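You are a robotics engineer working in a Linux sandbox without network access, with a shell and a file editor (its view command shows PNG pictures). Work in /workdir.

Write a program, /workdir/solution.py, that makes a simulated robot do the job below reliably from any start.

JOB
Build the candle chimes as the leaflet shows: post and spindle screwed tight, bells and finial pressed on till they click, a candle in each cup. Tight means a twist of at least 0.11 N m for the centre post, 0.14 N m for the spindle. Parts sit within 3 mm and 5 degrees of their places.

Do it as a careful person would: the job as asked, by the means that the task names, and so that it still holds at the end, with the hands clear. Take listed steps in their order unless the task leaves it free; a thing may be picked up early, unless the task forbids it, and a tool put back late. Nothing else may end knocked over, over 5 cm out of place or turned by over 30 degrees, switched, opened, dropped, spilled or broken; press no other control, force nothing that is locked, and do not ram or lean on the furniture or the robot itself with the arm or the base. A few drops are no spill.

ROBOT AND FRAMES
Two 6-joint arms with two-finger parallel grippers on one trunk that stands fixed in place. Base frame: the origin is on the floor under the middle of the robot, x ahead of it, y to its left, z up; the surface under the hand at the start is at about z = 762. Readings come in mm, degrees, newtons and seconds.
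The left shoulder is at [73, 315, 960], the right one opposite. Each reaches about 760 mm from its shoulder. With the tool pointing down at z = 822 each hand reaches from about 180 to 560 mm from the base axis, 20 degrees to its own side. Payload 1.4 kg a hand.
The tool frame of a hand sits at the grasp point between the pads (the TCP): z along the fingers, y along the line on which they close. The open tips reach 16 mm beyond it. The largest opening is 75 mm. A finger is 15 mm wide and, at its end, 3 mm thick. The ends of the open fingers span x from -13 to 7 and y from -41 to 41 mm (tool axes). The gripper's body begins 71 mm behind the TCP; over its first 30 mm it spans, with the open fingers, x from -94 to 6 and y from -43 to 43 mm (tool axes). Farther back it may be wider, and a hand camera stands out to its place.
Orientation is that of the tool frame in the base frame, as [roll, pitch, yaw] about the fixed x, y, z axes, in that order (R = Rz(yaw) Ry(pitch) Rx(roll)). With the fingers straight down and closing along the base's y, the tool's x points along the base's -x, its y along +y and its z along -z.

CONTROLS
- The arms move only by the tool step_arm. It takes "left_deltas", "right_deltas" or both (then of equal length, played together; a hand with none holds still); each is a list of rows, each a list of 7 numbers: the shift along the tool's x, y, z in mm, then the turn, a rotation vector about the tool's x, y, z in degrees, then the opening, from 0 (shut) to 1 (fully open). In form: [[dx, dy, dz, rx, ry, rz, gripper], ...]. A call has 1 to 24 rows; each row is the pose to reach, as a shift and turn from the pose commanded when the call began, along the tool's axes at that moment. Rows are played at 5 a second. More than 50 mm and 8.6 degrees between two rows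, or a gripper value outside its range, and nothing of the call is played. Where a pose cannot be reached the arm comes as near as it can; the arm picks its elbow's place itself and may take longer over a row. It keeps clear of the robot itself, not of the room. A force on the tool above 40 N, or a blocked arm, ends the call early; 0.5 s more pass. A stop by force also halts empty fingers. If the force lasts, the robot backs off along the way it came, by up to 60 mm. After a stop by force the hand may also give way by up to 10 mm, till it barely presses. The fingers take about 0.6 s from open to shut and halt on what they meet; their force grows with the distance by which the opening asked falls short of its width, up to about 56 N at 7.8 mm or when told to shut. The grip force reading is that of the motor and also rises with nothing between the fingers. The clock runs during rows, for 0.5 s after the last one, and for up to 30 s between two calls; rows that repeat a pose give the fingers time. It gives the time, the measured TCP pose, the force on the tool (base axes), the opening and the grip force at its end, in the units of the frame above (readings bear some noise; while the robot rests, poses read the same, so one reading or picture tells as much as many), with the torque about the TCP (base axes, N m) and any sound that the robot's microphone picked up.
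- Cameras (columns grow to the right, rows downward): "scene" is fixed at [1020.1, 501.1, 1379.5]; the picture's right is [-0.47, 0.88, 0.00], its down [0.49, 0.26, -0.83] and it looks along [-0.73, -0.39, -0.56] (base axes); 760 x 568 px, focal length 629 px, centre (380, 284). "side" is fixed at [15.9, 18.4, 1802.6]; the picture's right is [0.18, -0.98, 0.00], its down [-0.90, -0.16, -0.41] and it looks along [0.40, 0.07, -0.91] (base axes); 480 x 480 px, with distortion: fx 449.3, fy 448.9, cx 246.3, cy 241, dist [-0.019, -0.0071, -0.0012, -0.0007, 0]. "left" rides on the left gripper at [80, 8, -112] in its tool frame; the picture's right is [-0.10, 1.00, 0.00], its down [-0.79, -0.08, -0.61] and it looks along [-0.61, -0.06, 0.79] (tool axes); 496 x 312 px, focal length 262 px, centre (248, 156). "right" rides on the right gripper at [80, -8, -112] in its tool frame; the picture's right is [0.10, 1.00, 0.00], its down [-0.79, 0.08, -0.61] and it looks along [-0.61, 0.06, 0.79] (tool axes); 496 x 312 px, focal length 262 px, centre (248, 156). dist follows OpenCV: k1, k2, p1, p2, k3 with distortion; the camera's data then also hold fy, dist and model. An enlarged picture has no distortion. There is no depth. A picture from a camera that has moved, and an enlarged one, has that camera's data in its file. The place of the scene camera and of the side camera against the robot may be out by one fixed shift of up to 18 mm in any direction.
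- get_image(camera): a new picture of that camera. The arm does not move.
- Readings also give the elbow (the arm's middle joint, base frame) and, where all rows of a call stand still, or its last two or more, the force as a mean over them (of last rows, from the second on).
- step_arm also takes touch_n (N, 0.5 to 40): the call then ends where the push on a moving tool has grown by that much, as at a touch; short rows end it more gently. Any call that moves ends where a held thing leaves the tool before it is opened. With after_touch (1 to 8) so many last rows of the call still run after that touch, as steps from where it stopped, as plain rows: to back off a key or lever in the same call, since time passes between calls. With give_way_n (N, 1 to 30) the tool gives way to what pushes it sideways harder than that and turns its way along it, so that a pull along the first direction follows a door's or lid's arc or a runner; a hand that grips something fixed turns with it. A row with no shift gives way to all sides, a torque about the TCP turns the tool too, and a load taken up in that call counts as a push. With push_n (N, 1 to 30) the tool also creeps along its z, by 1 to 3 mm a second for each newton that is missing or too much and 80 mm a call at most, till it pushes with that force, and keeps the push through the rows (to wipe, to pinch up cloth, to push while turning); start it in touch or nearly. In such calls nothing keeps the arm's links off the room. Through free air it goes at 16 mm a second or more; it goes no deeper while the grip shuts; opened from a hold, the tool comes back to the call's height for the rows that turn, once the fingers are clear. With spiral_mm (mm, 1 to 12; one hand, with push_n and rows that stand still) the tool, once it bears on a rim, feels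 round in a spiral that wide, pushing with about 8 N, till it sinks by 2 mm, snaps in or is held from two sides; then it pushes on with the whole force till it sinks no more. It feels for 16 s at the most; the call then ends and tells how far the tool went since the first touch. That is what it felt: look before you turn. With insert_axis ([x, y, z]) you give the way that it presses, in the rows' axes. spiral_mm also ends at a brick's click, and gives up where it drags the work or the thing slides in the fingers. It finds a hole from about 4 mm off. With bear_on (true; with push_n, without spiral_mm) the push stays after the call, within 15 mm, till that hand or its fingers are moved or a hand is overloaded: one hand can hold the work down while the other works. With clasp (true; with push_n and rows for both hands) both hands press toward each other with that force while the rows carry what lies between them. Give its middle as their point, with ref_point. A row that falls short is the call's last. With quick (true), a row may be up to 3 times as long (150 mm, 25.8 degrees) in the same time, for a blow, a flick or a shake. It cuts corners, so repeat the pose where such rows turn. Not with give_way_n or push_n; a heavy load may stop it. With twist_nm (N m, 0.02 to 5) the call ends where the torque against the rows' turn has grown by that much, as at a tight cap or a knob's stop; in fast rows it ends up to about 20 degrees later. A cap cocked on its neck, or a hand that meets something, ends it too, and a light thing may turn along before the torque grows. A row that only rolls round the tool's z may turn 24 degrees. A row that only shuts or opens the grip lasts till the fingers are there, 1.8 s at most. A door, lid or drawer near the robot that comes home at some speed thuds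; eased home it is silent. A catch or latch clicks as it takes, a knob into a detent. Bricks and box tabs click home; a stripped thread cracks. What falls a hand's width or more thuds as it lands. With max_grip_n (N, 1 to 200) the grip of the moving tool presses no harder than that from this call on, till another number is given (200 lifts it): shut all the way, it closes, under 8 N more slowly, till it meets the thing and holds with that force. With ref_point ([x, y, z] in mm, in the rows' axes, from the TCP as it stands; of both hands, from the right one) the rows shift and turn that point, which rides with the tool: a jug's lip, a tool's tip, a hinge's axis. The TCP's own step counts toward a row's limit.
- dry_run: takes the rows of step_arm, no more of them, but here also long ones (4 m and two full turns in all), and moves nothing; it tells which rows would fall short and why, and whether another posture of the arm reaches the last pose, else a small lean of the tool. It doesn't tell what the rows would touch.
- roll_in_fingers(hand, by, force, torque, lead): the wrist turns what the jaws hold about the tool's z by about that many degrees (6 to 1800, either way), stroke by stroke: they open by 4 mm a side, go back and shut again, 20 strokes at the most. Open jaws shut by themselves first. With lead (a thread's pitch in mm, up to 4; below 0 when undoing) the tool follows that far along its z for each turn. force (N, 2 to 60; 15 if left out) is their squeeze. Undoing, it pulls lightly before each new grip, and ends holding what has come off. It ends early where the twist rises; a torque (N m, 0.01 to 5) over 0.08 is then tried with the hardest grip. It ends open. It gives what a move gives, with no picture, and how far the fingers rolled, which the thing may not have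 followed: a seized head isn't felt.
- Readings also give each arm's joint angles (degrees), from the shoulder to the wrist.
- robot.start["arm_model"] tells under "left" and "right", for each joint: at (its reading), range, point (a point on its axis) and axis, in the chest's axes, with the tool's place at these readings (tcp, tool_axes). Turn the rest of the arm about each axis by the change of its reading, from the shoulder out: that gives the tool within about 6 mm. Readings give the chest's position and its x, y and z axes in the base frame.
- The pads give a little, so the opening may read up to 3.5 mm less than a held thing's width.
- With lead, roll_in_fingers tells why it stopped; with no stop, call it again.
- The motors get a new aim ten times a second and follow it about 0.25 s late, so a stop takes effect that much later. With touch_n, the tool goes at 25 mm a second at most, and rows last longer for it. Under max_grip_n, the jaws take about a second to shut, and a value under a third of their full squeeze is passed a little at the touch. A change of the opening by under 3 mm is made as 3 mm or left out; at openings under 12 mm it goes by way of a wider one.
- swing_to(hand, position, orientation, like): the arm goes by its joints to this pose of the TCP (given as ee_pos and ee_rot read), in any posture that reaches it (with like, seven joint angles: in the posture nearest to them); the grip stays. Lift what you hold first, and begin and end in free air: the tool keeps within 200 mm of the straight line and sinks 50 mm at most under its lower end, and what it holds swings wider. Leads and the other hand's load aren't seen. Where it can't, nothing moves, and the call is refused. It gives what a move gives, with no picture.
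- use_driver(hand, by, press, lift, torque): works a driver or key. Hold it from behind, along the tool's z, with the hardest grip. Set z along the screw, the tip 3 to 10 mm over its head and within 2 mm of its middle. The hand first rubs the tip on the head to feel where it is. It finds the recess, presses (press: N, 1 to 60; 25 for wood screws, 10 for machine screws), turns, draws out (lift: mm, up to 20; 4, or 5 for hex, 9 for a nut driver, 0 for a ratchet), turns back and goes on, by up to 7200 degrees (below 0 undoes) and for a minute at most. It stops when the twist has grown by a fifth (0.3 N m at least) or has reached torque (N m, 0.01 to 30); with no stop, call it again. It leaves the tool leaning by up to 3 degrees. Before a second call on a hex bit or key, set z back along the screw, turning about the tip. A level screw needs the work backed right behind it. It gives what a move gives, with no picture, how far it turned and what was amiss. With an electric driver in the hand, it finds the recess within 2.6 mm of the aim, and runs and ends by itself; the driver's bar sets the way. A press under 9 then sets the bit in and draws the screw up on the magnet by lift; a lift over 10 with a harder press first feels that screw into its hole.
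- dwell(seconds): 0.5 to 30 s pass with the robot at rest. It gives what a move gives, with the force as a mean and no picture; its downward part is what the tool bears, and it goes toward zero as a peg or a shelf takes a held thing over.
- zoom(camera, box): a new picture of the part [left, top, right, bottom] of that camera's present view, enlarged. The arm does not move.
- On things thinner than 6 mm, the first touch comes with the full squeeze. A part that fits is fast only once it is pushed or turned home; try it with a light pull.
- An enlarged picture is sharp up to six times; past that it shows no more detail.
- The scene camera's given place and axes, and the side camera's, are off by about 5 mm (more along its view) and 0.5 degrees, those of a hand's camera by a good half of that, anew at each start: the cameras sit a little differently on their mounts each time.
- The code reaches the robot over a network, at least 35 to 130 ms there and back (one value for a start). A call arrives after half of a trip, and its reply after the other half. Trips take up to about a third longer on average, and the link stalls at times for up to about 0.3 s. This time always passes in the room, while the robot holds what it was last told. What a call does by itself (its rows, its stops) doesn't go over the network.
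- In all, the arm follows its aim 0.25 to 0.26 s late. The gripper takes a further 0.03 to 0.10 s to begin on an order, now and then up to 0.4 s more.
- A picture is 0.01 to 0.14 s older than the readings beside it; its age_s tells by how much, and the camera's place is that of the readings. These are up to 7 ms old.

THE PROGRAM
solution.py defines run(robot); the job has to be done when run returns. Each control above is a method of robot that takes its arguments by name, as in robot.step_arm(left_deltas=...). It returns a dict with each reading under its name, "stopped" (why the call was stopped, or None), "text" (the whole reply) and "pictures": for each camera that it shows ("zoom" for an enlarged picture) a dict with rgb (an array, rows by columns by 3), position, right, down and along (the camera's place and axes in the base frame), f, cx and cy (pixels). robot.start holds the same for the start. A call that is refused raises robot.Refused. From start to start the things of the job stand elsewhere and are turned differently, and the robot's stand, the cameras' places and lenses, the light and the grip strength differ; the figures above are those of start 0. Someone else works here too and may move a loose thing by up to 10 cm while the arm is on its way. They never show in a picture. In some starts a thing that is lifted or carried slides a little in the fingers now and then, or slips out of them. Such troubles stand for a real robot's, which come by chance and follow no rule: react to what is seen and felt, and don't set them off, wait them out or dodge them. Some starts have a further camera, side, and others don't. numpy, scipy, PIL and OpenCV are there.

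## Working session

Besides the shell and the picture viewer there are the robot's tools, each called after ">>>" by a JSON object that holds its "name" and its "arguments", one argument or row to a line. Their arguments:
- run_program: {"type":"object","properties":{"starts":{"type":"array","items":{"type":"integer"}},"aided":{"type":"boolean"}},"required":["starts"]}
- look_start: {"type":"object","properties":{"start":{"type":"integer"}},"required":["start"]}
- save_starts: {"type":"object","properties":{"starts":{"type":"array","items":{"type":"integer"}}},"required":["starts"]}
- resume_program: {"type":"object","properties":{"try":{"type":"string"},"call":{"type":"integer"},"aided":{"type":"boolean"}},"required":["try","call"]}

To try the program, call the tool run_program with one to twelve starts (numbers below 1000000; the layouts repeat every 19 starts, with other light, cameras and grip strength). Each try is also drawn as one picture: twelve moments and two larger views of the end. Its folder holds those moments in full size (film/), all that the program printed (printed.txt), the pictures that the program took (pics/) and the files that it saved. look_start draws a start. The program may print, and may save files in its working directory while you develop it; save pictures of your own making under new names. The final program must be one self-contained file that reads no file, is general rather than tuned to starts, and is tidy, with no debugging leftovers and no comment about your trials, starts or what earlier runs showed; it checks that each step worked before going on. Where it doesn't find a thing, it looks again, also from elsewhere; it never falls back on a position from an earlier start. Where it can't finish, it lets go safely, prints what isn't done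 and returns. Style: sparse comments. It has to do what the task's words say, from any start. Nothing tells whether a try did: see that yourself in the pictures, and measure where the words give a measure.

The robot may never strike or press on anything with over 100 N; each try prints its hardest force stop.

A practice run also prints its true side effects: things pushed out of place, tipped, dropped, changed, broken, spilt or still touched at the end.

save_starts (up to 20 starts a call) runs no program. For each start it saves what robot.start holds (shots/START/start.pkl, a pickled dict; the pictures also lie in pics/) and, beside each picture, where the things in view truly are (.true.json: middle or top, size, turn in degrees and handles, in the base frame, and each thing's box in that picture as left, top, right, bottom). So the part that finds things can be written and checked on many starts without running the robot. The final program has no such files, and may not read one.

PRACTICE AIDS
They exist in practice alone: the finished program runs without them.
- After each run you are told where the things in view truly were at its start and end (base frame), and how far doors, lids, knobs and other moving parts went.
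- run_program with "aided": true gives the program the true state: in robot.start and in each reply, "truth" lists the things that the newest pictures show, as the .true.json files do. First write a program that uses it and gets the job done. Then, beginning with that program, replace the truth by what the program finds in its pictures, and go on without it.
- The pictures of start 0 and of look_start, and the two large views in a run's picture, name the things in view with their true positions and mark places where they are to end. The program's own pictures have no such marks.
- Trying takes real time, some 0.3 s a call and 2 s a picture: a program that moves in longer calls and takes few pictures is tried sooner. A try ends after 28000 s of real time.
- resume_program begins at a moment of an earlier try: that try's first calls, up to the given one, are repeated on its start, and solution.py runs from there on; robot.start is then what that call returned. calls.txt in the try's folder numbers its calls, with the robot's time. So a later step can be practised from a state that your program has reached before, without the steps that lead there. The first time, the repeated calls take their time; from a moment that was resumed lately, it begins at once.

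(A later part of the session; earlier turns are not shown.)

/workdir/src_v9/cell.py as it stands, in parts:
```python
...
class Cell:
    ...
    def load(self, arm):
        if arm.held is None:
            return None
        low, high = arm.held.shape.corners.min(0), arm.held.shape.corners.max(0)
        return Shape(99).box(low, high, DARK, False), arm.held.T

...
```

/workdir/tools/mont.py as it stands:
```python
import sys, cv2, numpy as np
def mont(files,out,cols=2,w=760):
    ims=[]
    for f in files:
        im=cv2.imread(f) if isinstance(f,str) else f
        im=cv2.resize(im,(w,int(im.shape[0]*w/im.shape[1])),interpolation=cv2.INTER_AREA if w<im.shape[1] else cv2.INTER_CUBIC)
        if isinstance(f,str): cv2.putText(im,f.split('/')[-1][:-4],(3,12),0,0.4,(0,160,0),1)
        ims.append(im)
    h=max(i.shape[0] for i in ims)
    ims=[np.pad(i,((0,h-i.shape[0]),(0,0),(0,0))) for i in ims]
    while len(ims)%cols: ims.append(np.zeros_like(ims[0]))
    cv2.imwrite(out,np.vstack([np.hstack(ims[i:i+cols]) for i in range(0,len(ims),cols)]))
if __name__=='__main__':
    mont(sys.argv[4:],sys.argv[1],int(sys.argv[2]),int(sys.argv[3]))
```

View /tmp/m.png

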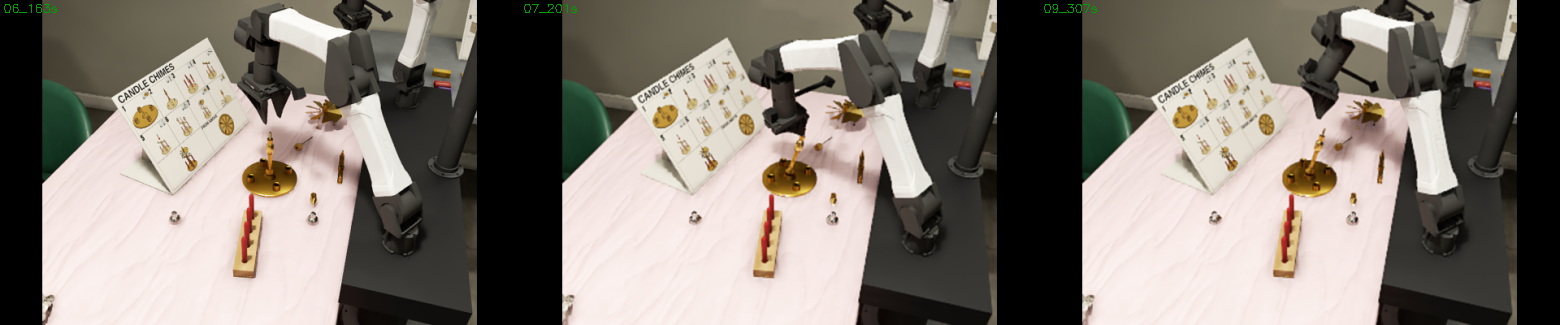

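```bash
cd /workdir/runs/046_start208/pics && python3 /workdir/tools/mont.py /tmp/m.png 5 380 100_zoom.png 102_zoom.png 109_zoom.png 119_zoom.png 131_zoom.png 138_zoom.png 139_zoom.png 141_zoom.png 143_zoom.png 149_zoom.png 154_zoom.png 155_zoom.png 158_zoom.png 159_zoom.png 161_zoom.png 162_zoom.png 168_zoom.png 185_zoom.png 186_zoom.png 191_zoom.png; cd /workdir; cat src/handle.py | sed -n 120,420p
```

```text
        """How good a pose of the tool is, with the way up from it; None if it is not possible."""
        q, above = arm.solve(T, 5), arm.solve(shifted(T, UP * rise), 4)
        if q is None or above is None or any(max(np.divide(gap(T, bad), (20, 10))) < 1 for bad in arm.refused):
            return None
        room = min(arm.clearance(p, opening, cloud, floor=-6) for p in (q, above))
        slack = min(map(arm.linkage.slack, (q, above)))
        if room < 0.5:
            return None
        twist = 0.03 * abs(np.degrees(q[5])) + 0.1 * abs(np.degrees(q[4]) - 90)
        return 12 * np.log(min(room, 15)) + 6 * np.log(min(slack, 25)) - twist

    def picks(self, arm, part, grips, without=()):
        """Scores and grips by which this hand can take the part, best first; of an upright round one, one for each lean."""
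        cloud, best = self.cloud(arm, without, alone=True), {}
        for k, (G, awkward) in enumerate(grips):
            score = self.rate(arm, part.world() @ G, headroom(part, G), grip_of(part).width + 22, cloud)
            key = k if part.name == "arm" or lying(part) else round(tilt(G))
            if score is not None and score - 0.15 * awkward > best.get(key, [-np.inf])[0]:
                best[key] = (score - 0.15 * awkward, G)
        return best_first(best.values())

    def screened(self, arm, part, G, T):
        """How much of the foot of the part, held at T, other things hide from the hand's camera."""
        foot = np.array([T[:3, 3] + 7 * level(angle) for angle in range(0, 360, 60)])
        eye = (T @ G @ arm.camera.T)[:3, 3]
        return np.mean(blocked([thing for thing in self.things if thing is not part], foot, eye) > 0)

    def best_seat(self, arm, part, G, seats, rise):
        """The score and the seat that suit this grip best, or None."""
        cloud = self.cloud(arm, [part], alone=True)
        rated = best_first((self.rate(arm, seat @ G, rise, grip_of(part).width + 10, cloud), seat) for seat in seats)
        rated = best_first((score - 14 * self.screened(arm, part, G, shifted(seat, UP * rise)), seat) for score, seat in rated)
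        return rated[0] if rated else None

    def takes(self, arm, T, rise):
        """Whether the robot would take this pose and the way up from it; a refusal is kept in mind."""
        self.park(self.other(arm))
        heights = np.linspace(0, rise, 8 if T[0, 3] < STAND[1, 0] + 80 else 2)
        if all(self.allowed(arm, arm.solve(shifted(T, UP * height))) for height in heights):
            return True
        arm.refused.append(T)
        return False

    def choose(self, options, *arguments):
        """The best of the options that the robot would take."""
        for _ in range(6):
            rows = best_first(options(*arguments))[:5]
            best = next((row for row in rows if all(self.takes(row.arm, *stop) for stop in row.stops)), None)
            if best or not rows:
                return best
        return None

    def grip_options(self, part, seats, rise):
        options = []
        for arm in self.arms:
            for here, G in self.picks(arm, part, grips_for(part))[:16]:
                there = self.best_seat(arm, part, G, seats, rise)
                if there:
                    options.append(Option(here + there[0], arm, G, [(part.world() @ G, headroom(part, G)), (there[1] @ G, rise)]))
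        return options

    def onward(self, part, seats, rise):
        """The scores, hands and grips by which the part is best brought to a seat, wherever it may lie."""
        ways = []
        for arm, (G, awkward) in itertools.product(self.arms, grips_for(part)[::1 if lying(part) else 3]):
            there = self.best_seat(arm, part, G, seats, rise)
            if there:
                ways.append((there[0] - 0.15 * awkward, arm, G))
        return [way for arm in self.arms for way in best_first(way for way in ways if way[1] is arm)[:2]]

    def places(self, part, rest, onward):
        """Scores and poses, rest shifted and turned, in which the part has free table around it and can be taken onward."""
        others = cKDTree(np.vstack([apply(thing.world(), thing.shape.cloud)[:, :2] for thing in self.things if thing is not part]))
        clouds = {arm: self.cloud(arm, [part], alone=True) for arm in self.arms}
        middle = apply(rest, (part.shape.corners.min(0) + part.shape.corners.max(0)) / 2)
        free, places = [], []
        for (x, y), yaw in itertools.product(self.area, range(0, 360, 30)):
            shift = [x, y, middle[2]] - middle
            place = shifted(turned_about(rest, middle, UP * np.radians(yaw)), shift)
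            room = others.query(apply(place, part.shape.cloud[::3])[:, :2], distance_upper_bound=50)[0].min()
            free.append((0.2 * min(room - 50, 0) - 0.02 * np.linalg.norm(shift) if room > 19 else None, place))
        free = best_first(free)
        for ease, place in free[:48] + [free[48 + k] for k in self.random.permutation(len(free[48:]))[:140]]:
            again = [(self.rate(arm, place @ G, 45, grip_of(part).width + 22, clouds[arm]), there) for there, arm, G in onward]
            places.append((max((ease + here + there for here, there in again if here is not None), default=None if onward else ease), place))
        return best_first(places)

    def best_place(self, arm, part, G, places):
        """The first of the places at which this hand can well let go of the part, with its score; or None."""
        cloud, best = self.cloud(arm, [part], alone=True), None
        for score, place in places:
            if best and best[0] > score:
                break
            down = self.rate(arm, place @ G, 45, grip_of(part).width + 18, cloud)
            if down is not None and (best is None or score + min(0.0, down - 36) > best[0]):
                best = (score + min(0.0, down - 36), place)
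        return best

    def moving_options(self, part, places):
        options = []
        for arm in self.arms:
            for here, G in self.picks(arm, part, rough_grips(part))[:5]:
                there = self.best_place(arm, part, G, places)
                if there:
                    options.append(Option(there[0] + 0.7 * (here - 44), arm, G, [(part.world() @ G, headroom(part, G)), (there[1] @ G, 45)]))
        return options

    def check(self, arm, part):
        """Make sure that the part is where it is thought to be, from just over it."""
        support = self.watch(arm, [part], self.things)[0]
        if support is None:
            return self.review(part)
        if part.parent is None and (support < 0.6 or lying(part)):
            before = self.belief.save()
            self.forget(part)
            if self.detect(self.chart(arm.name), part, max(0.58, support + 0.08), True):
                raise Trouble(f"the {part.name} lies otherwise")
            self.belief.restore(before)
            self.things += self.family(part)
        if support < 0.5:
            raise Lost(part)
        return self.review(part)

    def review(self, but=None):
        """See that nothing else that stands loose has been moved."""
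        view = self.shoot(self.fixed[0])
        for thing in self.things:
            loose = thing.parent is None or (thing.name == "candle" and thing.parent is self.base)
            if not loose or thing in (self.leaflet, but, *self.doubted) or self.seen_share(self.fixed[0], thing) < 0.8:
                continue
            if not self.match(view, thing, 0.4) and not any(self.look(camera, [thing])[0] for camera in self.fixed):
                self.doubted.add(thing)
                raise Lost(thing)

    def approach(self, arm, part, G):
        """Bring the open hand down around the part, looking on the way."""
        self.park(self.other(arm))
        self.jaws(arm, grip_of(part).width + 24)
        self.travel(arm, self.over(arm, part.world() @ G, headroom(part, G)))
        self.check(arm, part)
        for height in (16, 2):
            if self.line(arm, shifted(part.world() @ G, UP * height), step=8, touch_n=18):
                arm.refused.append(part.world() @ G)
                raise Trouble(f"the hand met something over the {part.name}")
            if self.look(arm.name, [part], self.things if height > 2 else ())[0] == 0 and not self.second_look([part])[0]:
                raise Lost(part)
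        self.settle(arm, part.world() @ G, 1.0, 3)

    def firm(self, arm, part):
        """Whether the fingers hold the part squarely and where they should."""
        return -4.5 < arm.opening - grip_of(part).width < 3 and abs(slant_of(arm, part)) < 12

    def close(self, arm, part, force):
        self.jaws(arm, 0, rest=3, max_grip_n=force)
        if arm.opening < 2.5:
            self.haunts[part] = []
            raise Lost(part)
        if not -4.5 < arm.opening - grip_of(part).width < 3 + 0.3 * abs(slant_of(arm, part)):
            raise Trouble(f"the fingers missed the {part.name}")

    def grasp(self, arm, part, G):
        self.approach(arm, part, G)
        self.close(arm, part, grip_of(part).force)
        self.rest = part.world()
        self.haunts[part] = [(part.parent, part.T)] if part.parent else []
        self.belief.hand_over(part, arm.hand)
        arm.held, arm.held_at = part, arm.opening
        pad, slant = arm.tool() @ pose(PAD), slant_of(arm, part)
        if abs(slant) > (45 if arm.opening < grip_of(part).width + 1.5 else 8):
            return self.belief.loosen(part, doubt([2, 3, 1], [3, 3, 10]), pad)
        part.T = inv(arm.tool()) @ turned_about(part.world(), pad[:3, 3], UP * np.radians(slant))
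        self.belief.loosen(part, doubt([0.8, 3, 0.8], [3, 1.5, 5]), pad)
        for z in (0, 20):
            handle = min((part.T @ F for F in handles(part)[1]), key=lambda T: abs(T[1, 3]))
            point = apply(handle, apply(inv(handle), PAD) * UP + UP * z)
            M = (at_frame(arm.tool() @ pose(point)) @ self.belief.relative(part, arm.hand))[1:2]
            self.belief.measure(M, -point[1:2], [0.3])

    def lift(self, arm, part, G):
        self.grasp(arm, part, G)
        self.rise(arm, 44)
        if not self.look(arm.name, [part])[0]:
            self.refit(arm)

    def refit(self, arm):
        """Find the held part anew, as it may have slid, swung or turned in the fingers. Tells whether it was found."""
        part, chart, before = arm.held, self.chart(arm.name), self.belief.save()
        pad, hand, guesses = arm.tool() @ pose(PAD), inv(arm.tool()), []
        for start, swing in itertools.product(spun(part.world(), TWISTS.get(part.name, [0])), range(-80, 81, 8)):
            T = turned_about(start, pad[:3, 3], pad[:3, 1] * np.radians(swing))
            part.T = hand @ T
            shifts = np.array([T[:3, 2] * along + np.cross(T[:3, 2], pad[:3, 1]) * across
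                               for along in range(-50, 15, 2) for across in (-6, -3, 0, 3, 6)])
            scores = chart.score(*outline([part], chart.view.eye()), shifts, 1.5)
            ranked = ((scores[k], hand @ shifted(T, shifts[k])) for k in np.argsort(-scores))
            guesses += itertools.islice((guess for guess in ranked if abs(width_in_fingers(part, guess[1]) - arm.opening - 1) < 3), 1)
        best = (0.55, before)
        for _, T in best_first(guesses)[:4]:
            self.belief.restore(before)
            self.belief.put(part, T, doubt([2.5, 1, 2.5], [1.5, 4, 4 if part.name in TWISTS else 1.5]), arm.hand)
            support = self.match(chart.live, part) or 0.0
            if support > best[0] and abs(width_in_fingers(part, part.T) - arm.opening) < 6:
                best = (support, self.belief.save())
        self.belief.restore(best[1])
        return best[1] is not before

    def take(self, part, seats, rise):
        """Get the part into a hand that can bring it to one of the seats, laying it anew first if need be."""
        for arm in self.arms:
            if arm.held is part:
                if self.firm(arm, part) and self.best_seat(arm, part, inv(part.T), seats, rise - 10):
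                    return arm
                self.put_aside(arm)
        direct = self.choose(self.grip_options, part, seats, rise)
        if (direct is None or direct.score < 68) and part.parent is None:
            if self.move(part, self.onward(part, seats, rise), direct.score + 8 if direct else -np.inf):
                direct = self.choose(self.grip_options, part, seats, rise)
        if direct is None:
            self.make_room(part)
            raise Trouble(f"no way to take the {part.name}")
        self.lift(direct.arm, part, direct.grip)
        return direct.arm

    def make_room(self, part):
        """Move away the loose part that bars the most grips on this one."""
        def choices(other):
            return sum(len(self.picks(arm, part, rough_grips(part), [other])) for arm in self.arms)

        loose = [thing for thing in self.things if thing.parent is None and thing.name in GRIPS and thing is not part]
        other = max([None] + [thing for thing in loose if close_to(thing.world(), part)], key=choices)
        if other:
            self.move(other, [], shun=part)

    def move(self, part, onward, least=-np.inf, shun=None):
        """Lay the part where it can be taken in one of the onward ways, if that scores at least so much."""
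        places = [row for row in self.places(part, part.world(), onward) if not (shun and close_to(row[1], shun))]
        best = self.choose(self.moving_options, part, places)
        if best is None or best.score < least:
            return False
        self.lift(best.arm, part, best.grip)
        self.put_aside(best.arm, places)
        return True

    def put_aside(self, arm, places=None):
        """Set the held part down on the table as it lay before, or else as it hangs."""
        part, G = arm.held, inv(arm.held.T)
        best = places and self.best_place(arm, part, G, places)
        for rest in (self.rest, part.world()):
            lowest = np.r_[apply(rest, part.shape.corners), apply(rest @ G, FINGER_EDGE)][:, 2].min()
            best = best or self.best_place(arm, part, G, self.places(part, shifted(rest, UP * (TABLE - lowest)), []))
        if best is None:
            raise Trouble(f"no place to set the {part.name} down")
        place = best[1]
        self.travel(arm, shifted(place @ G, UP * 45))
        self.look(arm.name, [part])
        self.line(arm, shifted(self.aim(arm, place), UP * 8), step=8, touch_n=18)
        self.sink(arm, Node(np.eye(4)), place)
        self.release(arm, None, doubt([3, 3, 3], [4, 4, 6]))
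        if not lying(part):
            self.belief.tie(part, None, place, [np.inf, np.inf, 0.3, 0.3, 0.3, np.inf])
        self.check(arm, part)

    def aim(self, arm, seat):
        """The tool's pose that puts the held part on the seat; one that is round keeps its heading."""
        T = arm.held.world()
        R = seat[:3, :3] if arm.held.name == "arm" else rot(np.cross(T[:3, 2], seat[:3, 2])) @ T[:3, :3]
        return pose(seat[:3, 3], R) @ inv(arm.held.T)

    def sink(self, arm, holder, local):
        """Go down in short steps till the part is seated or something holds it up."""
        def height():
            return arm.held.world()[2, 3] - (holder.world() @ local)[2, 3]

        goal = height()
        while goal > -3.5 and height() - goal < 5.5:
            goal = max(goal - 3.0, -3.5)
            self.line(arm, shifted(self.aim(arm, holder.world() @ local), UP * goal), step=1.6, rest=0)

    def release(self, arm, holder, cov):
        part, G = arm.held, inv(arm.held.T)
        self.belief.hand_over(part, holder)
        arm.held = None
        self.command(arm, [arm.q + arm.lead / 2])
        self.jaws(arm, grip_of(part).width + 16, rest=3)
        self.belief.loosen(part, cov, pose(part.middle()))
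        if self.rise(arm, headroom(part, G)):
            self.back_off(arm)
```

View /tmp/m.png

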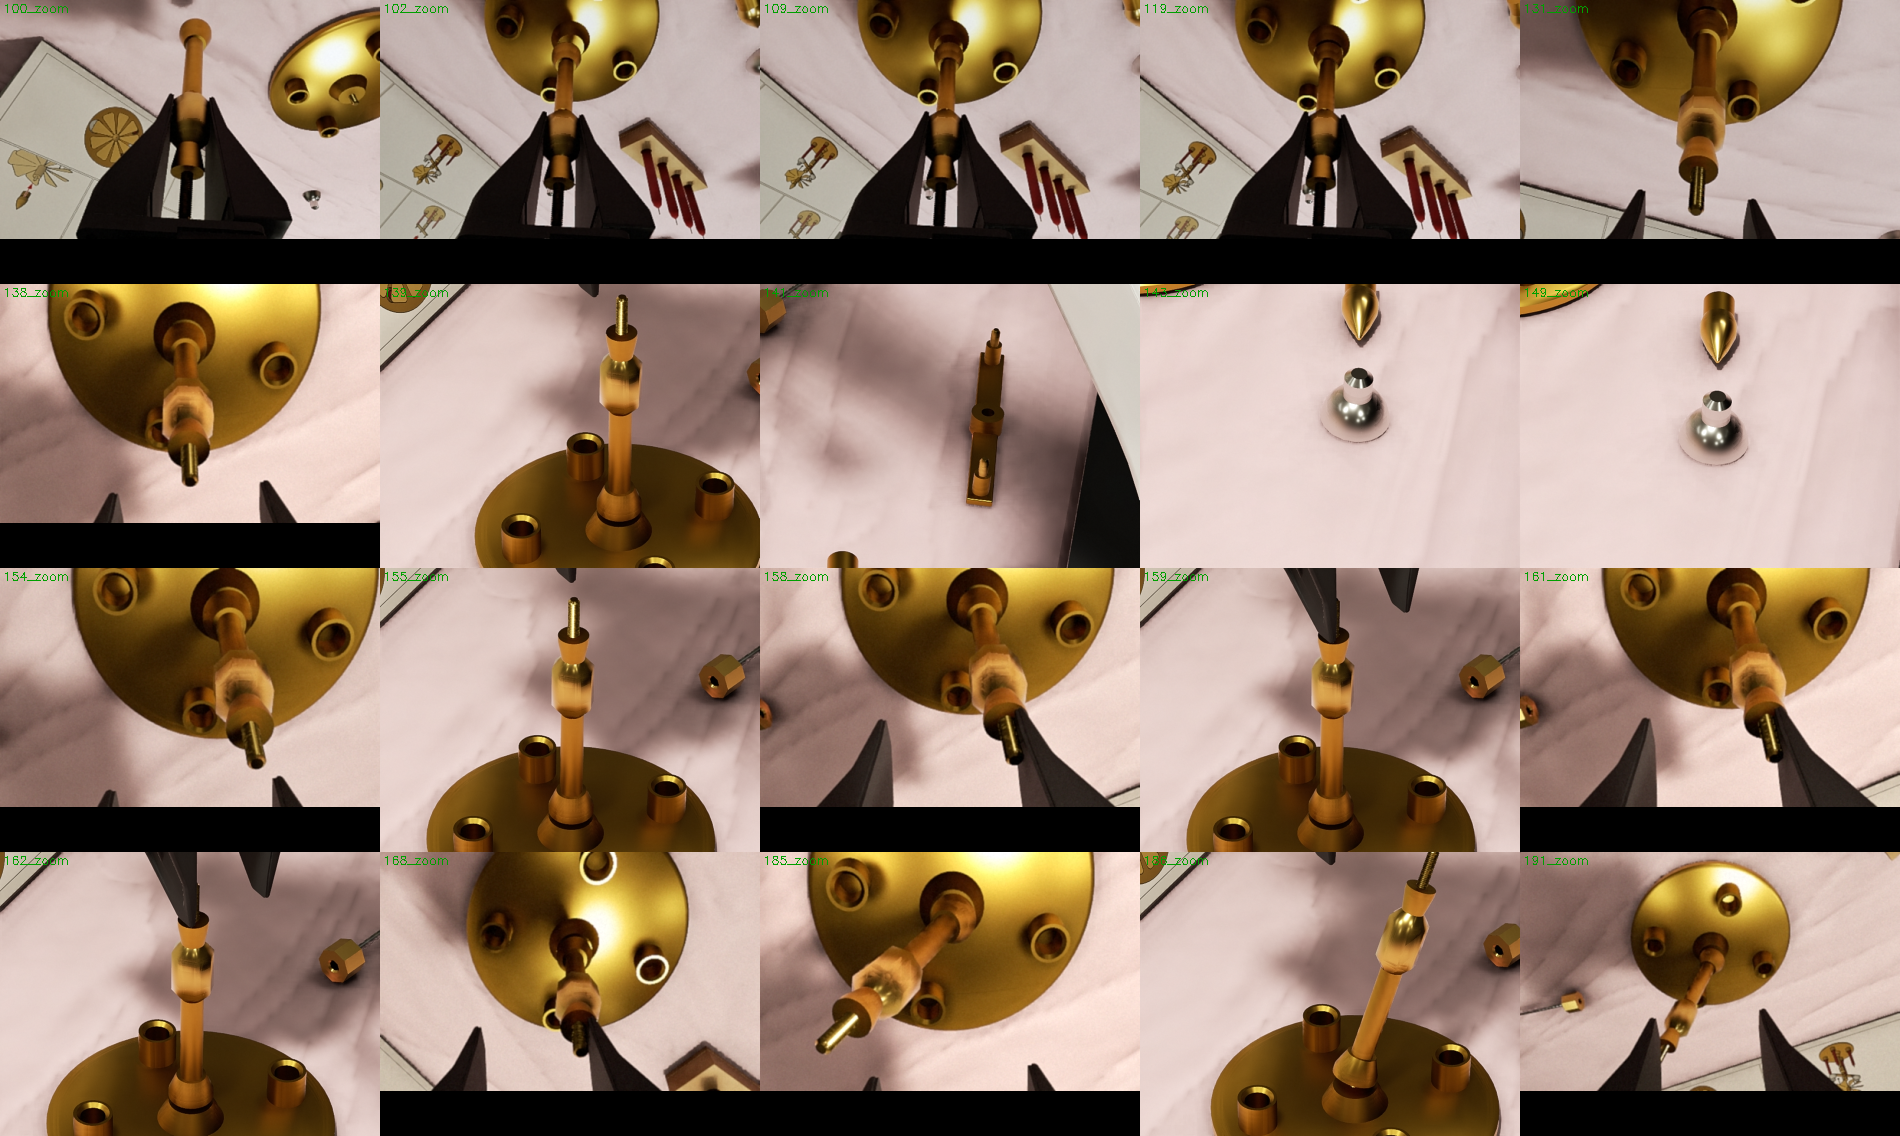

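```bash
cd /workdir && python3 - <<'P'
import json,numpy as np
np.set_printoptions(precision=2,suppress=True)
for n in (119,131,138,154,158,161,168,185):
    j=json.load(open(f'runs/046_start208/pics/{n}_zoom.json'))
    p,r,d,a=(np.array(j[k]) for k in ('position','right','down','along'))
    C=np.array([[0.10,1,0],[-0.79,0.08,-0.61],[-0.61,0.06,0.79]]);C/=np.linalg.norm(C,axis=1)[:,None]
    R=np.array([r,d,a]).T@C
    print(n,'tcp',p-R@[80,-8,-112],'z',R[:,2],'y',R[:,1],j['f'],j['cx'],j['cy'])
P
grep -n "def line" -A28 src/cell.py; grep -n "def settle" -A16 src/cell.py;  grep -n "def over" -A12 src/*.py; grep -n "def watch" -A14 src/cell.py; grep -n "def look" -A22 src/cell.py; grep -n "def second_look" -A10 src/cell.py; grep -n "def tie" -A16 src/belief.py; sed -n 1,60p src/handle.py
```

```text
119 tcp [403.79  59.16 873.95] z [ 0.16  0.21 -0.96] y [-0.73  0.68  0.03] 308.5 243.2 184.0
131 tcp [404.39  60.43 939.42] z [ 0.25  0.02 -0.97] y [0.02 1.   0.02] 531.7 234.6 317.1
138 tcp [403.55  53.23 956.66] z [ 0.1  -0.07 -0.99] y [0.75 0.66 0.03] 640.1 233.8 352.1
154 tcp [394.06  36.21 957.66] z [ 0.09 -0.07 -0.99] y [0.78 0.63 0.03] 708.2 239.3 377.7
158 tcp [393.07  35.25 918.87] z [ 0.07 -0.04 -0.99] y [0.79 0.62 0.03] 582.1 237.2 269.9
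161 tcp [392.92  35.82 918.62] z [ 0.08 -0.05 -0.99] y [0.79 0.61 0.04] 564.0 240.0 265.6
168 tcp [404.37  26.99 922.56] z [ 0.15 -0.03 -0.99] y [-0.59  0.8  -0.12] 482.0 192.0 287.4
185 tcp [405.48  50.17 955.99] z [ 0.1  -0.06 -0.99] y [0.74 0.67 0.03] 661.4 239.0 375.2
119:    def line(self, arm, T, step=30.0, turn=7.0, **options):
120-        path = self.straight(arm, arm.tool(), T, step, turn, slack=-4.0)
121-        if path is None:
122-            raise Trouble("out of reach")
123-        return self.play(arm, path, **options)
124-
125-    def settle(self, arm, T, within=0.8, tries=4):
126-        for _ in range(tries):
127-            distance, angle = gap(arm.tool(), T)
128-            if distance < within and angle < 0.7 * within:
129-                break
130-            if self.line(arm, T, step=8, touch_n=18 if distance > 6 else None):
131-                break
132-
133-    def jaws(self, arm, width, rest=1, **options):
134-        arm.grip = float(np.clip(width / Arm.STROKE, 0, 1))
135-        self.command(arm, [arm.aimed] * rest, **options)
136-
137-    def load(self, arm):
138-        if arm.held is None:
139-            return None
140-        low, high = arm.held.shape.corners.min(0), arm.held.shape.corners.max(0)
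141-        return Shape(99).box(low, high, DARK, False), arm.held.T
142-
143-    def route(self, arm, goal, margin, shaft=0):
144-        """Corners of a way in joint space that keeps the margin, or what its ends and a shaft over each allow of it."""
145-        cloud, load, start = self.cloud(arm), self.load(arm), arm.q
146-
147-        def room(q):
125:    def settle(self, arm, T, within=0.8, tries=4):
126-        for _ in range(tries):
127-            distance, angle = gap(arm.tool(), T)
128-            if distance < within and angle < 0.7 * within:
129-                break
130-            if self.line(arm, T, step=8, touch_n=18 if distance > 6 else None):
131-                break
132-
133-    def jaws(self, arm, width, rest=1, **options):
134-        arm.grip = float(np.clip(width / Arm.STROKE, 0, 1))
135-        self.command(arm, [arm.aimed] * rest, **options)
136-
137-    def load(self, arm):
138-        if arm.held is None:
139-            return None
140-        low, high = arm.held.shape.corners.min(0), arm.held.shape.corners.max(0)
141-        return Shape(99).box(low, high, DARK, False), arm.held.T
src/cell.py:222:    def over(self, arm, T, height):
src/cell.py-223-        """The pose raised by this height, and leaning away from the shoulder if the arm needs that to reach it."""
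src/cell.py-224-        above = shifted(T, UP * height)
src/cell.py-225-        axis = unit(np.cross(T[:3, 3] - arm.mount[:3, 3], UP))
src/cell.py-226-        leaning = [turned_about(above, above[:3, 3], axis * np.radians(lean)) for lean in range(0, 30, 4)]
src/cell.py-227-        return next((P for P in leaning if arm.solve(P, 3) is not None), above)
src/cell.py-228-
src/cell.py-229-    def back_off(self, arm):
src/cell.py-230-        """Go up till the hand is clear of everything."""
src/cell.py-231-        for _ in range(4):
src/cell.py-232-            if arm.clearance(arm.q, arm.opening, self.cloud(arm), self.load(arm)) > 28:
src/cell.py-233-                break
src/cell.py-234-            self.line(arm, self.over(arm, arm.tool(), 28), step=10)
324:    def watch(self, arm, bodies, also=()):
325-        """The better support of each body from two cameras; None for one that neither has in view."""
326-        pairs = zip(self.look(arm.name, bodies, also), self.second_look(bodies))
327-        return [max((s for s in pair if s is not None), default=None) for pair in pairs]
295:    def look(self, camera, bodies, also=()):
296-        """Measure the bodies, and others that happen to be in the picture. Gives the support of each."""
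297-        view = self.shoot(camera, bodies)
298-        if view is None:
299-            return [None] * len(bodies)
300-        for arm in self.arms:
301-            if arm.name == camera:
302-                for finger in arm.fingers:
303-                    self.match(view, finger, 0.6)
304-        others = [body for body in also if body not in bodies and body.name not in ("leaflet", "rack")]
305-        asked, others = (sorted(group, key=lambda body: -len(body.shape.cloud)) for group in (bodies, others))
306-        before, fits = self.belief.save(), []
307-        # What is fitted first may settle on a wrong edge and so spoil the rest.
308-        for order in (asked + others, others + asked):
309-            self.belief.restore(before)
310-            support = {body: self.follow(view, body) if body in asked else self.match(view, body, 0.55) for body in order}
311-            fits.append((sum(filter(None, support.values())), support, self.belief.save()))
312-            if not others or 0.0 not in support.values():
313-                break
314-        _, support, state = max(fits, key=lambda fit: fit[0])
315-        self.belief.restore(state)
316-        return [support[body] for body in bodies]
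317-
318:    def second_look(self, bodies):
319-        """Measure the bodies with the fixed camera that sees them best."""
320-        shares = {camera: min(self.seen_share(camera, body) for body in bodies) for camera in self.fixed}
321-        camera = max(shares, key=shares.get)
322-        return self.look(camera, bodies) if shares[camera] > 0.2 else [None] * len(bodies)
323-
324-    def watch(self, arm, bodies, also=()):
325-        """The better support of each body from two cameras; None for one that neither has in view."""
326-        pairs = zip(self.look(arm.name, bodies, also), self.second_look(bodies))
327-        return [max((s for s in pair if s is not None), default=None) for pair in pairs]
97:    def tie(self, node, other, T, sigma):
98-        """Take it as measured that the node is at T in the other's frame, in those of T's axes that have a sigma."""
99-        sigma = np.array(sigma, float) * np.r_[1, 1, 1, np.radians([1, 1, 1])]
100-        aim = T if other is None else other.world() @ T
101-        off = inv(aim) @ node.world()
102-        rows = np.isfinite(sigma)
103-        error = -np.r_[off[:3, 3], rotvec(off[:3, :3])]
104-        frame = pose(node.world()[:3, 3], aim[:3, :3])
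105-        self.measure((at_frame(frame) @ self.relative(node, other))[rows], error[rows], sigma[rows])
FINGER_EDGE = np.array([[5.9, 0, 16], [-6.7, 0, 16], [7, 0, -13.4]])

Grip = collections.namedtuple("Grip", "width lowest force leans yaws", defaults=[range(0, 360, 20)])
FLATS = range(0, 360, 45)
HUB_FLATS = [corner + turn for corner in FLATS for turn in (15, 22.5, 30)]
GRIPS = dict(post=Grip(20.5, 69.0, 25, (0, 15, 30, 45), FLATS), candle=Grip(12.4, 58.0, 12, (0, 15, 22, 30, 45, 60)),
             arm=Grip(18.0, 5.5, 25, (0, -12, 15, 30, 42), HUB_FLATS), bell=Grip(14.0, 16.8, 50, (10, 0, 20, 28, 45)),
             wheel=Grip(16.0, 61.0, 25, (0, 15, 30, 45, 55)), spindle=Grip(21.0, 1.0, 30, (0, -12, 30, 45, 60), FLATS),
             finial=Grip(18.0, 1.5, 50, (12, 20, 25, 30, 36, 45)), peg=Grip(8.6, 5.5, 30, ()))
Option = collections.namedtuple("Option", "score arm grip stops")
LYING_LEANS = (55, 68, 78, 90, 105, -35, -45)
TWISTS = dict(arm=(0, 11, -11, 22, -22))
PEGS = [pose([side * PEG_RADIUS, 0, 0]) for side in (1, -1)]
SLANTS = (0, 18, -18, 36, -36, 54, -54, 70, -70, 86, -86)


class Lost(Trouble):
    def __init__(self, part):
        super().__init__(f"the {part.name} isn't where it was")
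        self.part = part


def lying(part):
    return tilt(part.world()) > 70


def handles(part):
    """The kind of grip for the part, and the frames about whose z it is gripped; a fallen arm is taken by a peg."""
    if part.name == "arm" and lying(part):
        return "peg", PEGS
    return part.name, [np.eye(4)]


def grip_of(part):
    return GRIPS[handles(part)[0]]


def grip_on(name, yaw, pitch, beyond=np.inf):
    """The tool's pose in the frame of a part; its fingers reach no farther than beyond past the part's axis."""
    R = tool_rot(yaw, pitch)
    edge = (FINGER_EDGE - PAD) @ R.T
    back = max(0.0, edge[:, 0].max() - beyond)
    return pose(UP * (GRIPS[name].lowest - edge[:, 2].min()) - R @ PAD - [back, 0, 0], R)


def bed_height(part, point):
    """The height of what a lying part rests on, under this point of its axis."""
    underside = point[2] - grip_of(part).width / 2
    return underside if underside > TABLE + 4 else TABLE


def grips_for(part):
    """Grips in the part's frame, each with how awkward it is."""
    (kind, frames), grip, T = handles(part), grip_of(part), part.world()
    if not lying(part):
        return [(grip_on(kind, yaw, pitch), abs(pitch - grip.leans[0])) for pitch in grip.leans for yaw in grip.yaws]
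    down, grips = pose(R=yaw_rot(heading(-T[2, :3]))), []
    for F, pitch in itertools.product(frames, LYING_LEANS):
        middle = apply(T @ F, UP * (grip.lowest + 7))
        beyond = middle[2] - bed_height(part, middle) - 2
```

```bash
cd /workdir && sed -n 240,294p src/cell.py; cat src/sight.py | sed -n '/^def fit/,$p' | head -150; sed -n 1,60p src/cell.py; sed -n 1,96p src/belief.py
```

```text
    def shoot(self, camera, bodies=None, margin=8.0):
        """A picture, enlarged to these bodies with a margin in mm; None if they are out of view."""
        frame = self.frames[camera]
        if bodies is None:
            return View(self.call("get_image", camera=camera)["pictures"][camera], frame.camera)
        uv, depth = frame.pixels(np.vstack([apply(b.world(), b.shape.corners) for b in bodies]))
        if depth.min() < 20 or frame.inside(uv).mean() < 0.2:
            return None
        M = pixel_rates(self.belief, frame, bodies[0], bodies[0].shape.corners.mean(0))
        pad = margin * frame.f / depth.mean() + 2.5 * np.sqrt(np.diag(M @ self.belief.P @ M.T))
        low, high = np.maximum(uv.min(0) - pad, 0), np.minimum(uv.max(0) + pad, frame.size)
        half = frame.size * np.clip(((high - low) / frame.size).max(), 1 / 6, 1) / 2
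        middle = np.clip((low + high) / 2, half, frame.size - half)
        box = [*map(float, middle - half), *map(float, middle + half)]
        return View(self.call("zoom", camera=camera, box=box)["pictures"]["zoom"], frame.camera)

    def seen_share(self, camera, body):
        """The share of the body's surface that nothing else hides from the camera."""
        frame = self.frames[camera]
        points = apply(body.world(), body.shape.cloud[::len(body.shape.cloud) // 60 + 1])
        uv, depth = frame.pixels(points)
        back = (frame.eye() - points) / np.linalg.norm(frame.eye() - points, axis=1)[:, None]
        hidden = blocked([b for b in self.bodies() if b is not body], points + back, frame.eye() - back * 24)
        return float(np.mean(frame.inside(uv, 4) & (depth > 30) & (hidden == 0)))

    def match(self, view, body, least=0.45):
        """Fit a body to a picture, and keep the result only if the picture bears it out. Gives its support."""
        saved = self.belief.save()
        trace = register(self.belief, view, body, self.bodies())
        if trace is None or trace.support() < least or trace.surprise > 6.5:
            self.belief.restore(saved)
            return None if trace is None else 0.0
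        return trace.support()

    def follow(self, view, body):
        """Match a body, allowing that it may have slid in the fingers or on the table."""
        before, hand = self.belief.save(), next((arm for arm in self.arms if arm.held is body), None)
        firm = self.match(view, body, 0.33 if hand else 0.45)
        if firm is None or firm > 0.72:
            return firm
        after = self.belief.save()
        self.belief.restore(before)
        if hand:
            self.belief.loosen(body, doubt([4, 0.2, 4], [1, 8, 2]), hand.tool() @ pose(PAD))
        else:
            root = body.chain()[-1]
            centred = np.hypot(*(body.middle() - root.middle())[:2]) < 10
            self.belief.loosen(root, doubt([7, 7, 0], 0))
            self.belief.loosen(body if centred else root, doubt(0, [0, 0, 6]), pose(root.middle()))
        slid = self.match(view, body, max(0.5, firm + 0.1))
        if not slid:
            self.belief.restore(after)
        return slid or firm

class Trouble(Exception):
    pass


class Slipped(Trouble):
    pass


def readings_between(a, b, step):
    """Joint readings from a to b, so close that no part of the hand goes much farther than step between them."""
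    distance = np.abs(b - a) @ [420, 420, 380, 240, 170, 110]
    count = int(0.75 * distance / step) + 1
    return [a + (b - a) * (k + 1) / count for k in range(count)]


def ancestors(node):
    return [node[0]] + (ancestors(node[1]) if node[1] else [])


class Cell:
    """The robot, what is believed about the table, and moving and looking among it."""

    def __init__(self, robot):
        self.robot, self.belief, self.shapes = robot, Belief(), make_shapes()
        self.random = np.random.default_rng(0)
        self.arms = [Arm(side, robot.start, self.belief) for side in ("left", "right")]
        self.cameras = {arm.name: arm.camera for arm in self.arms}
        self.frames = {}
        for name, picture in robot.start["pictures"].items():
            if name not in self.cameras:
                self.cameras[name] = self.belief.add(Node(picture_pose(picture), name=name), doubt(10, 0.6))
            self.frames[name] = View(picture, self.cameras[name])
        self.fixed = [name for name in self.cameras if name not in ("left", "right")]
        self.stand, self.stand_as_screen = (Node(np.eye(4), None, make_stand(margin), "stand") for margin in (0, 5))
        self.things, self.sounds, self.floor = [], [], 0.0

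    def other(self, arm):
        return self.arms[1 - self.arms.index(arm)]

    def bodies(self):
        return self.things + [self.stand_as_screen] + [body for arm in self.arms for body in arm.bodies()]

    def cloud(self, arm, without=(), alone=False):
        bodies = self.things + [self.stand] + ([] if alone else self.other(arm).bodies())
        return np.vstack([apply(b.world(), b.shape.cloud) for b in bodies if b is not arm.held and b not in without])

    def call(self, name, **arguments):
        try:
            reply = getattr(self.robot, name)(**{k: v for k, v in arguments.items() if v is not None})
        except self.robot.Refused as refusal:
            raise Trouble(f"{name} was refused: {refusal}")
        if "heard" in reply:
            self.sounds.append(str(reply["heard"]))
        if "left_ee_pos" in reply:
            for arm in self.arms:
                arm.read(reply)
        return reply

    def rows(self, arm, aims):
        here = inv(arm.linkage.forward(arm.aimed))
class Node:
    """A pose relative to its parent. Its six errors are a shift (mm) and a turn (rad) in the parent's axes."""

    def __init__(self, T, parent=None, shape=None, name=""):
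        self.T, self.parent, self.shape, self.name, self.slot = T.copy(), parent, shape, name, None

    def world(self):
        return self.T if self.parent is None else self.parent.world() @ self.T

    def chain(self):
        return [self] + ([] if self.parent is None else self.parent.chain())

    def middle(self):
        return apply(self.world(), (self.shape.corners.min(0) + self.shape.corners.max(0)) / 2)

    def nudge(self, x):
        self.T = pose(self.T[:3, 3] + x[:3], rot(x[3:]) @ self.T[:3, :3])

    def twists(self):
        """How each error moves the node: velocity at the origin and turn, in base axes."""
        R = np.eye(3) if self.parent is None else self.parent.world()[:3, :3]
        return np.block([[R, skew(self.world()[:3, 3]) @ R], [0 * R, R]])


def doubt(shift, turn):
    return np.diag(np.r_[np.ones(3) * shift, np.radians(np.ones(3) * turn)] ** 2)


def at_frame(T):
    """Turns a twist in base axes into the shift and turn of the frame T, in its own axes."""
    R = T[:3, :3].T
    return np.block([[R, -R @ skew(T[:3, 3])], [0 * R, R]])


class Belief:
    """One Gaussian over the poses of the cameras, the arms and the parts."""

    def __init__(self):
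        self.nodes, self.P = [], np.zeros((0, 0))

    def add(self, node, cov):
        node.slot = slice(len(self.P), len(self.P) + 6)
        self.nodes.append(node)
        self.P = np.pad(self.P, (0, 6))
        self.P[node.slot, node.slot] = cov
        return node

    def save(self):
        return self.P.copy(), [dict(vars(n)) for n in self.nodes]

    def restore(self, saved):
        self.P = saved[0].copy()
        for node, state in zip(self.nodes, saved[1]):
            vars(node).update(state)

    def relative(self, a, b=None):
        """How all errors move a against b."""
        M = np.zeros((6, len(self.P)))
        for end, sign in ((a, 1), (b, -1)):
            for node in end.chain() if end else []:
                if node.slot is not None:
                    M[:, node.slot] += sign * node.twists()
        return M

    def shift(self, x):
        for node in self.nodes:
            if x[node.slot].any():
                node.nudge(x[node.slot])

    def measure(self, M, error, sigma):
        K = self.P @ M.T @ np.linalg.inv(M @ self.P @ M.T + np.diag(np.square(sigma)))
        self.shift(K @ error)
        self.P = self.P - K @ M @ self.P
        self.P = (self.P + self.P.T) / 2

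    def loosen(self, node, cov, T=None):
        """Add doubt, given at the frame T (the node's own if left out)."""
        A = np.linalg.inv(at_frame(node.world() if T is None else T) @ node.twists())
        self.P[node.slot, node.slot] += A @ cov @ A.T

    def fade(self, node, keep, cov):
        self.P[node.slot] *= keep
        self.P[:, node.slot] *= keep
        self.P[node.slot, node.slot] += (1 - keep ** 2) * cov

    def put(self, node, T, cov, parent=None):
        node.T, node.parent = T.copy(), parent
        self.fade(node, 0.0, cov)

    def hand_over(self, node, parent):
        M, T = self.relative(node, parent), node.world()
        node.T, node.parent = T if parent is None else inv(parent.world()) @ T, parent
        F = np.eye(len(self.P))
        F[node.slot] = np.linalg.solve(node.twists(), M)
        self.P = F @ self.P @ F.T
```

```bash
cd /workdir/runs/046_start208/pics && python3 /workdir/tools/mont.py /tmp/m.png 3 600 119_zoom.png 131_zoom.png 138_zoom.png 139_zoom.png 154_zoom.png 155_zoom.png; ls | grep png | sed -n 50,58p
```

```text
102_zoom.png
109_zoom.png
119_zoom.png
131_zoom.png
138_zoom.png
139_zoom.png
140_scene.png
141_zoom.png
142_zoom.png
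```

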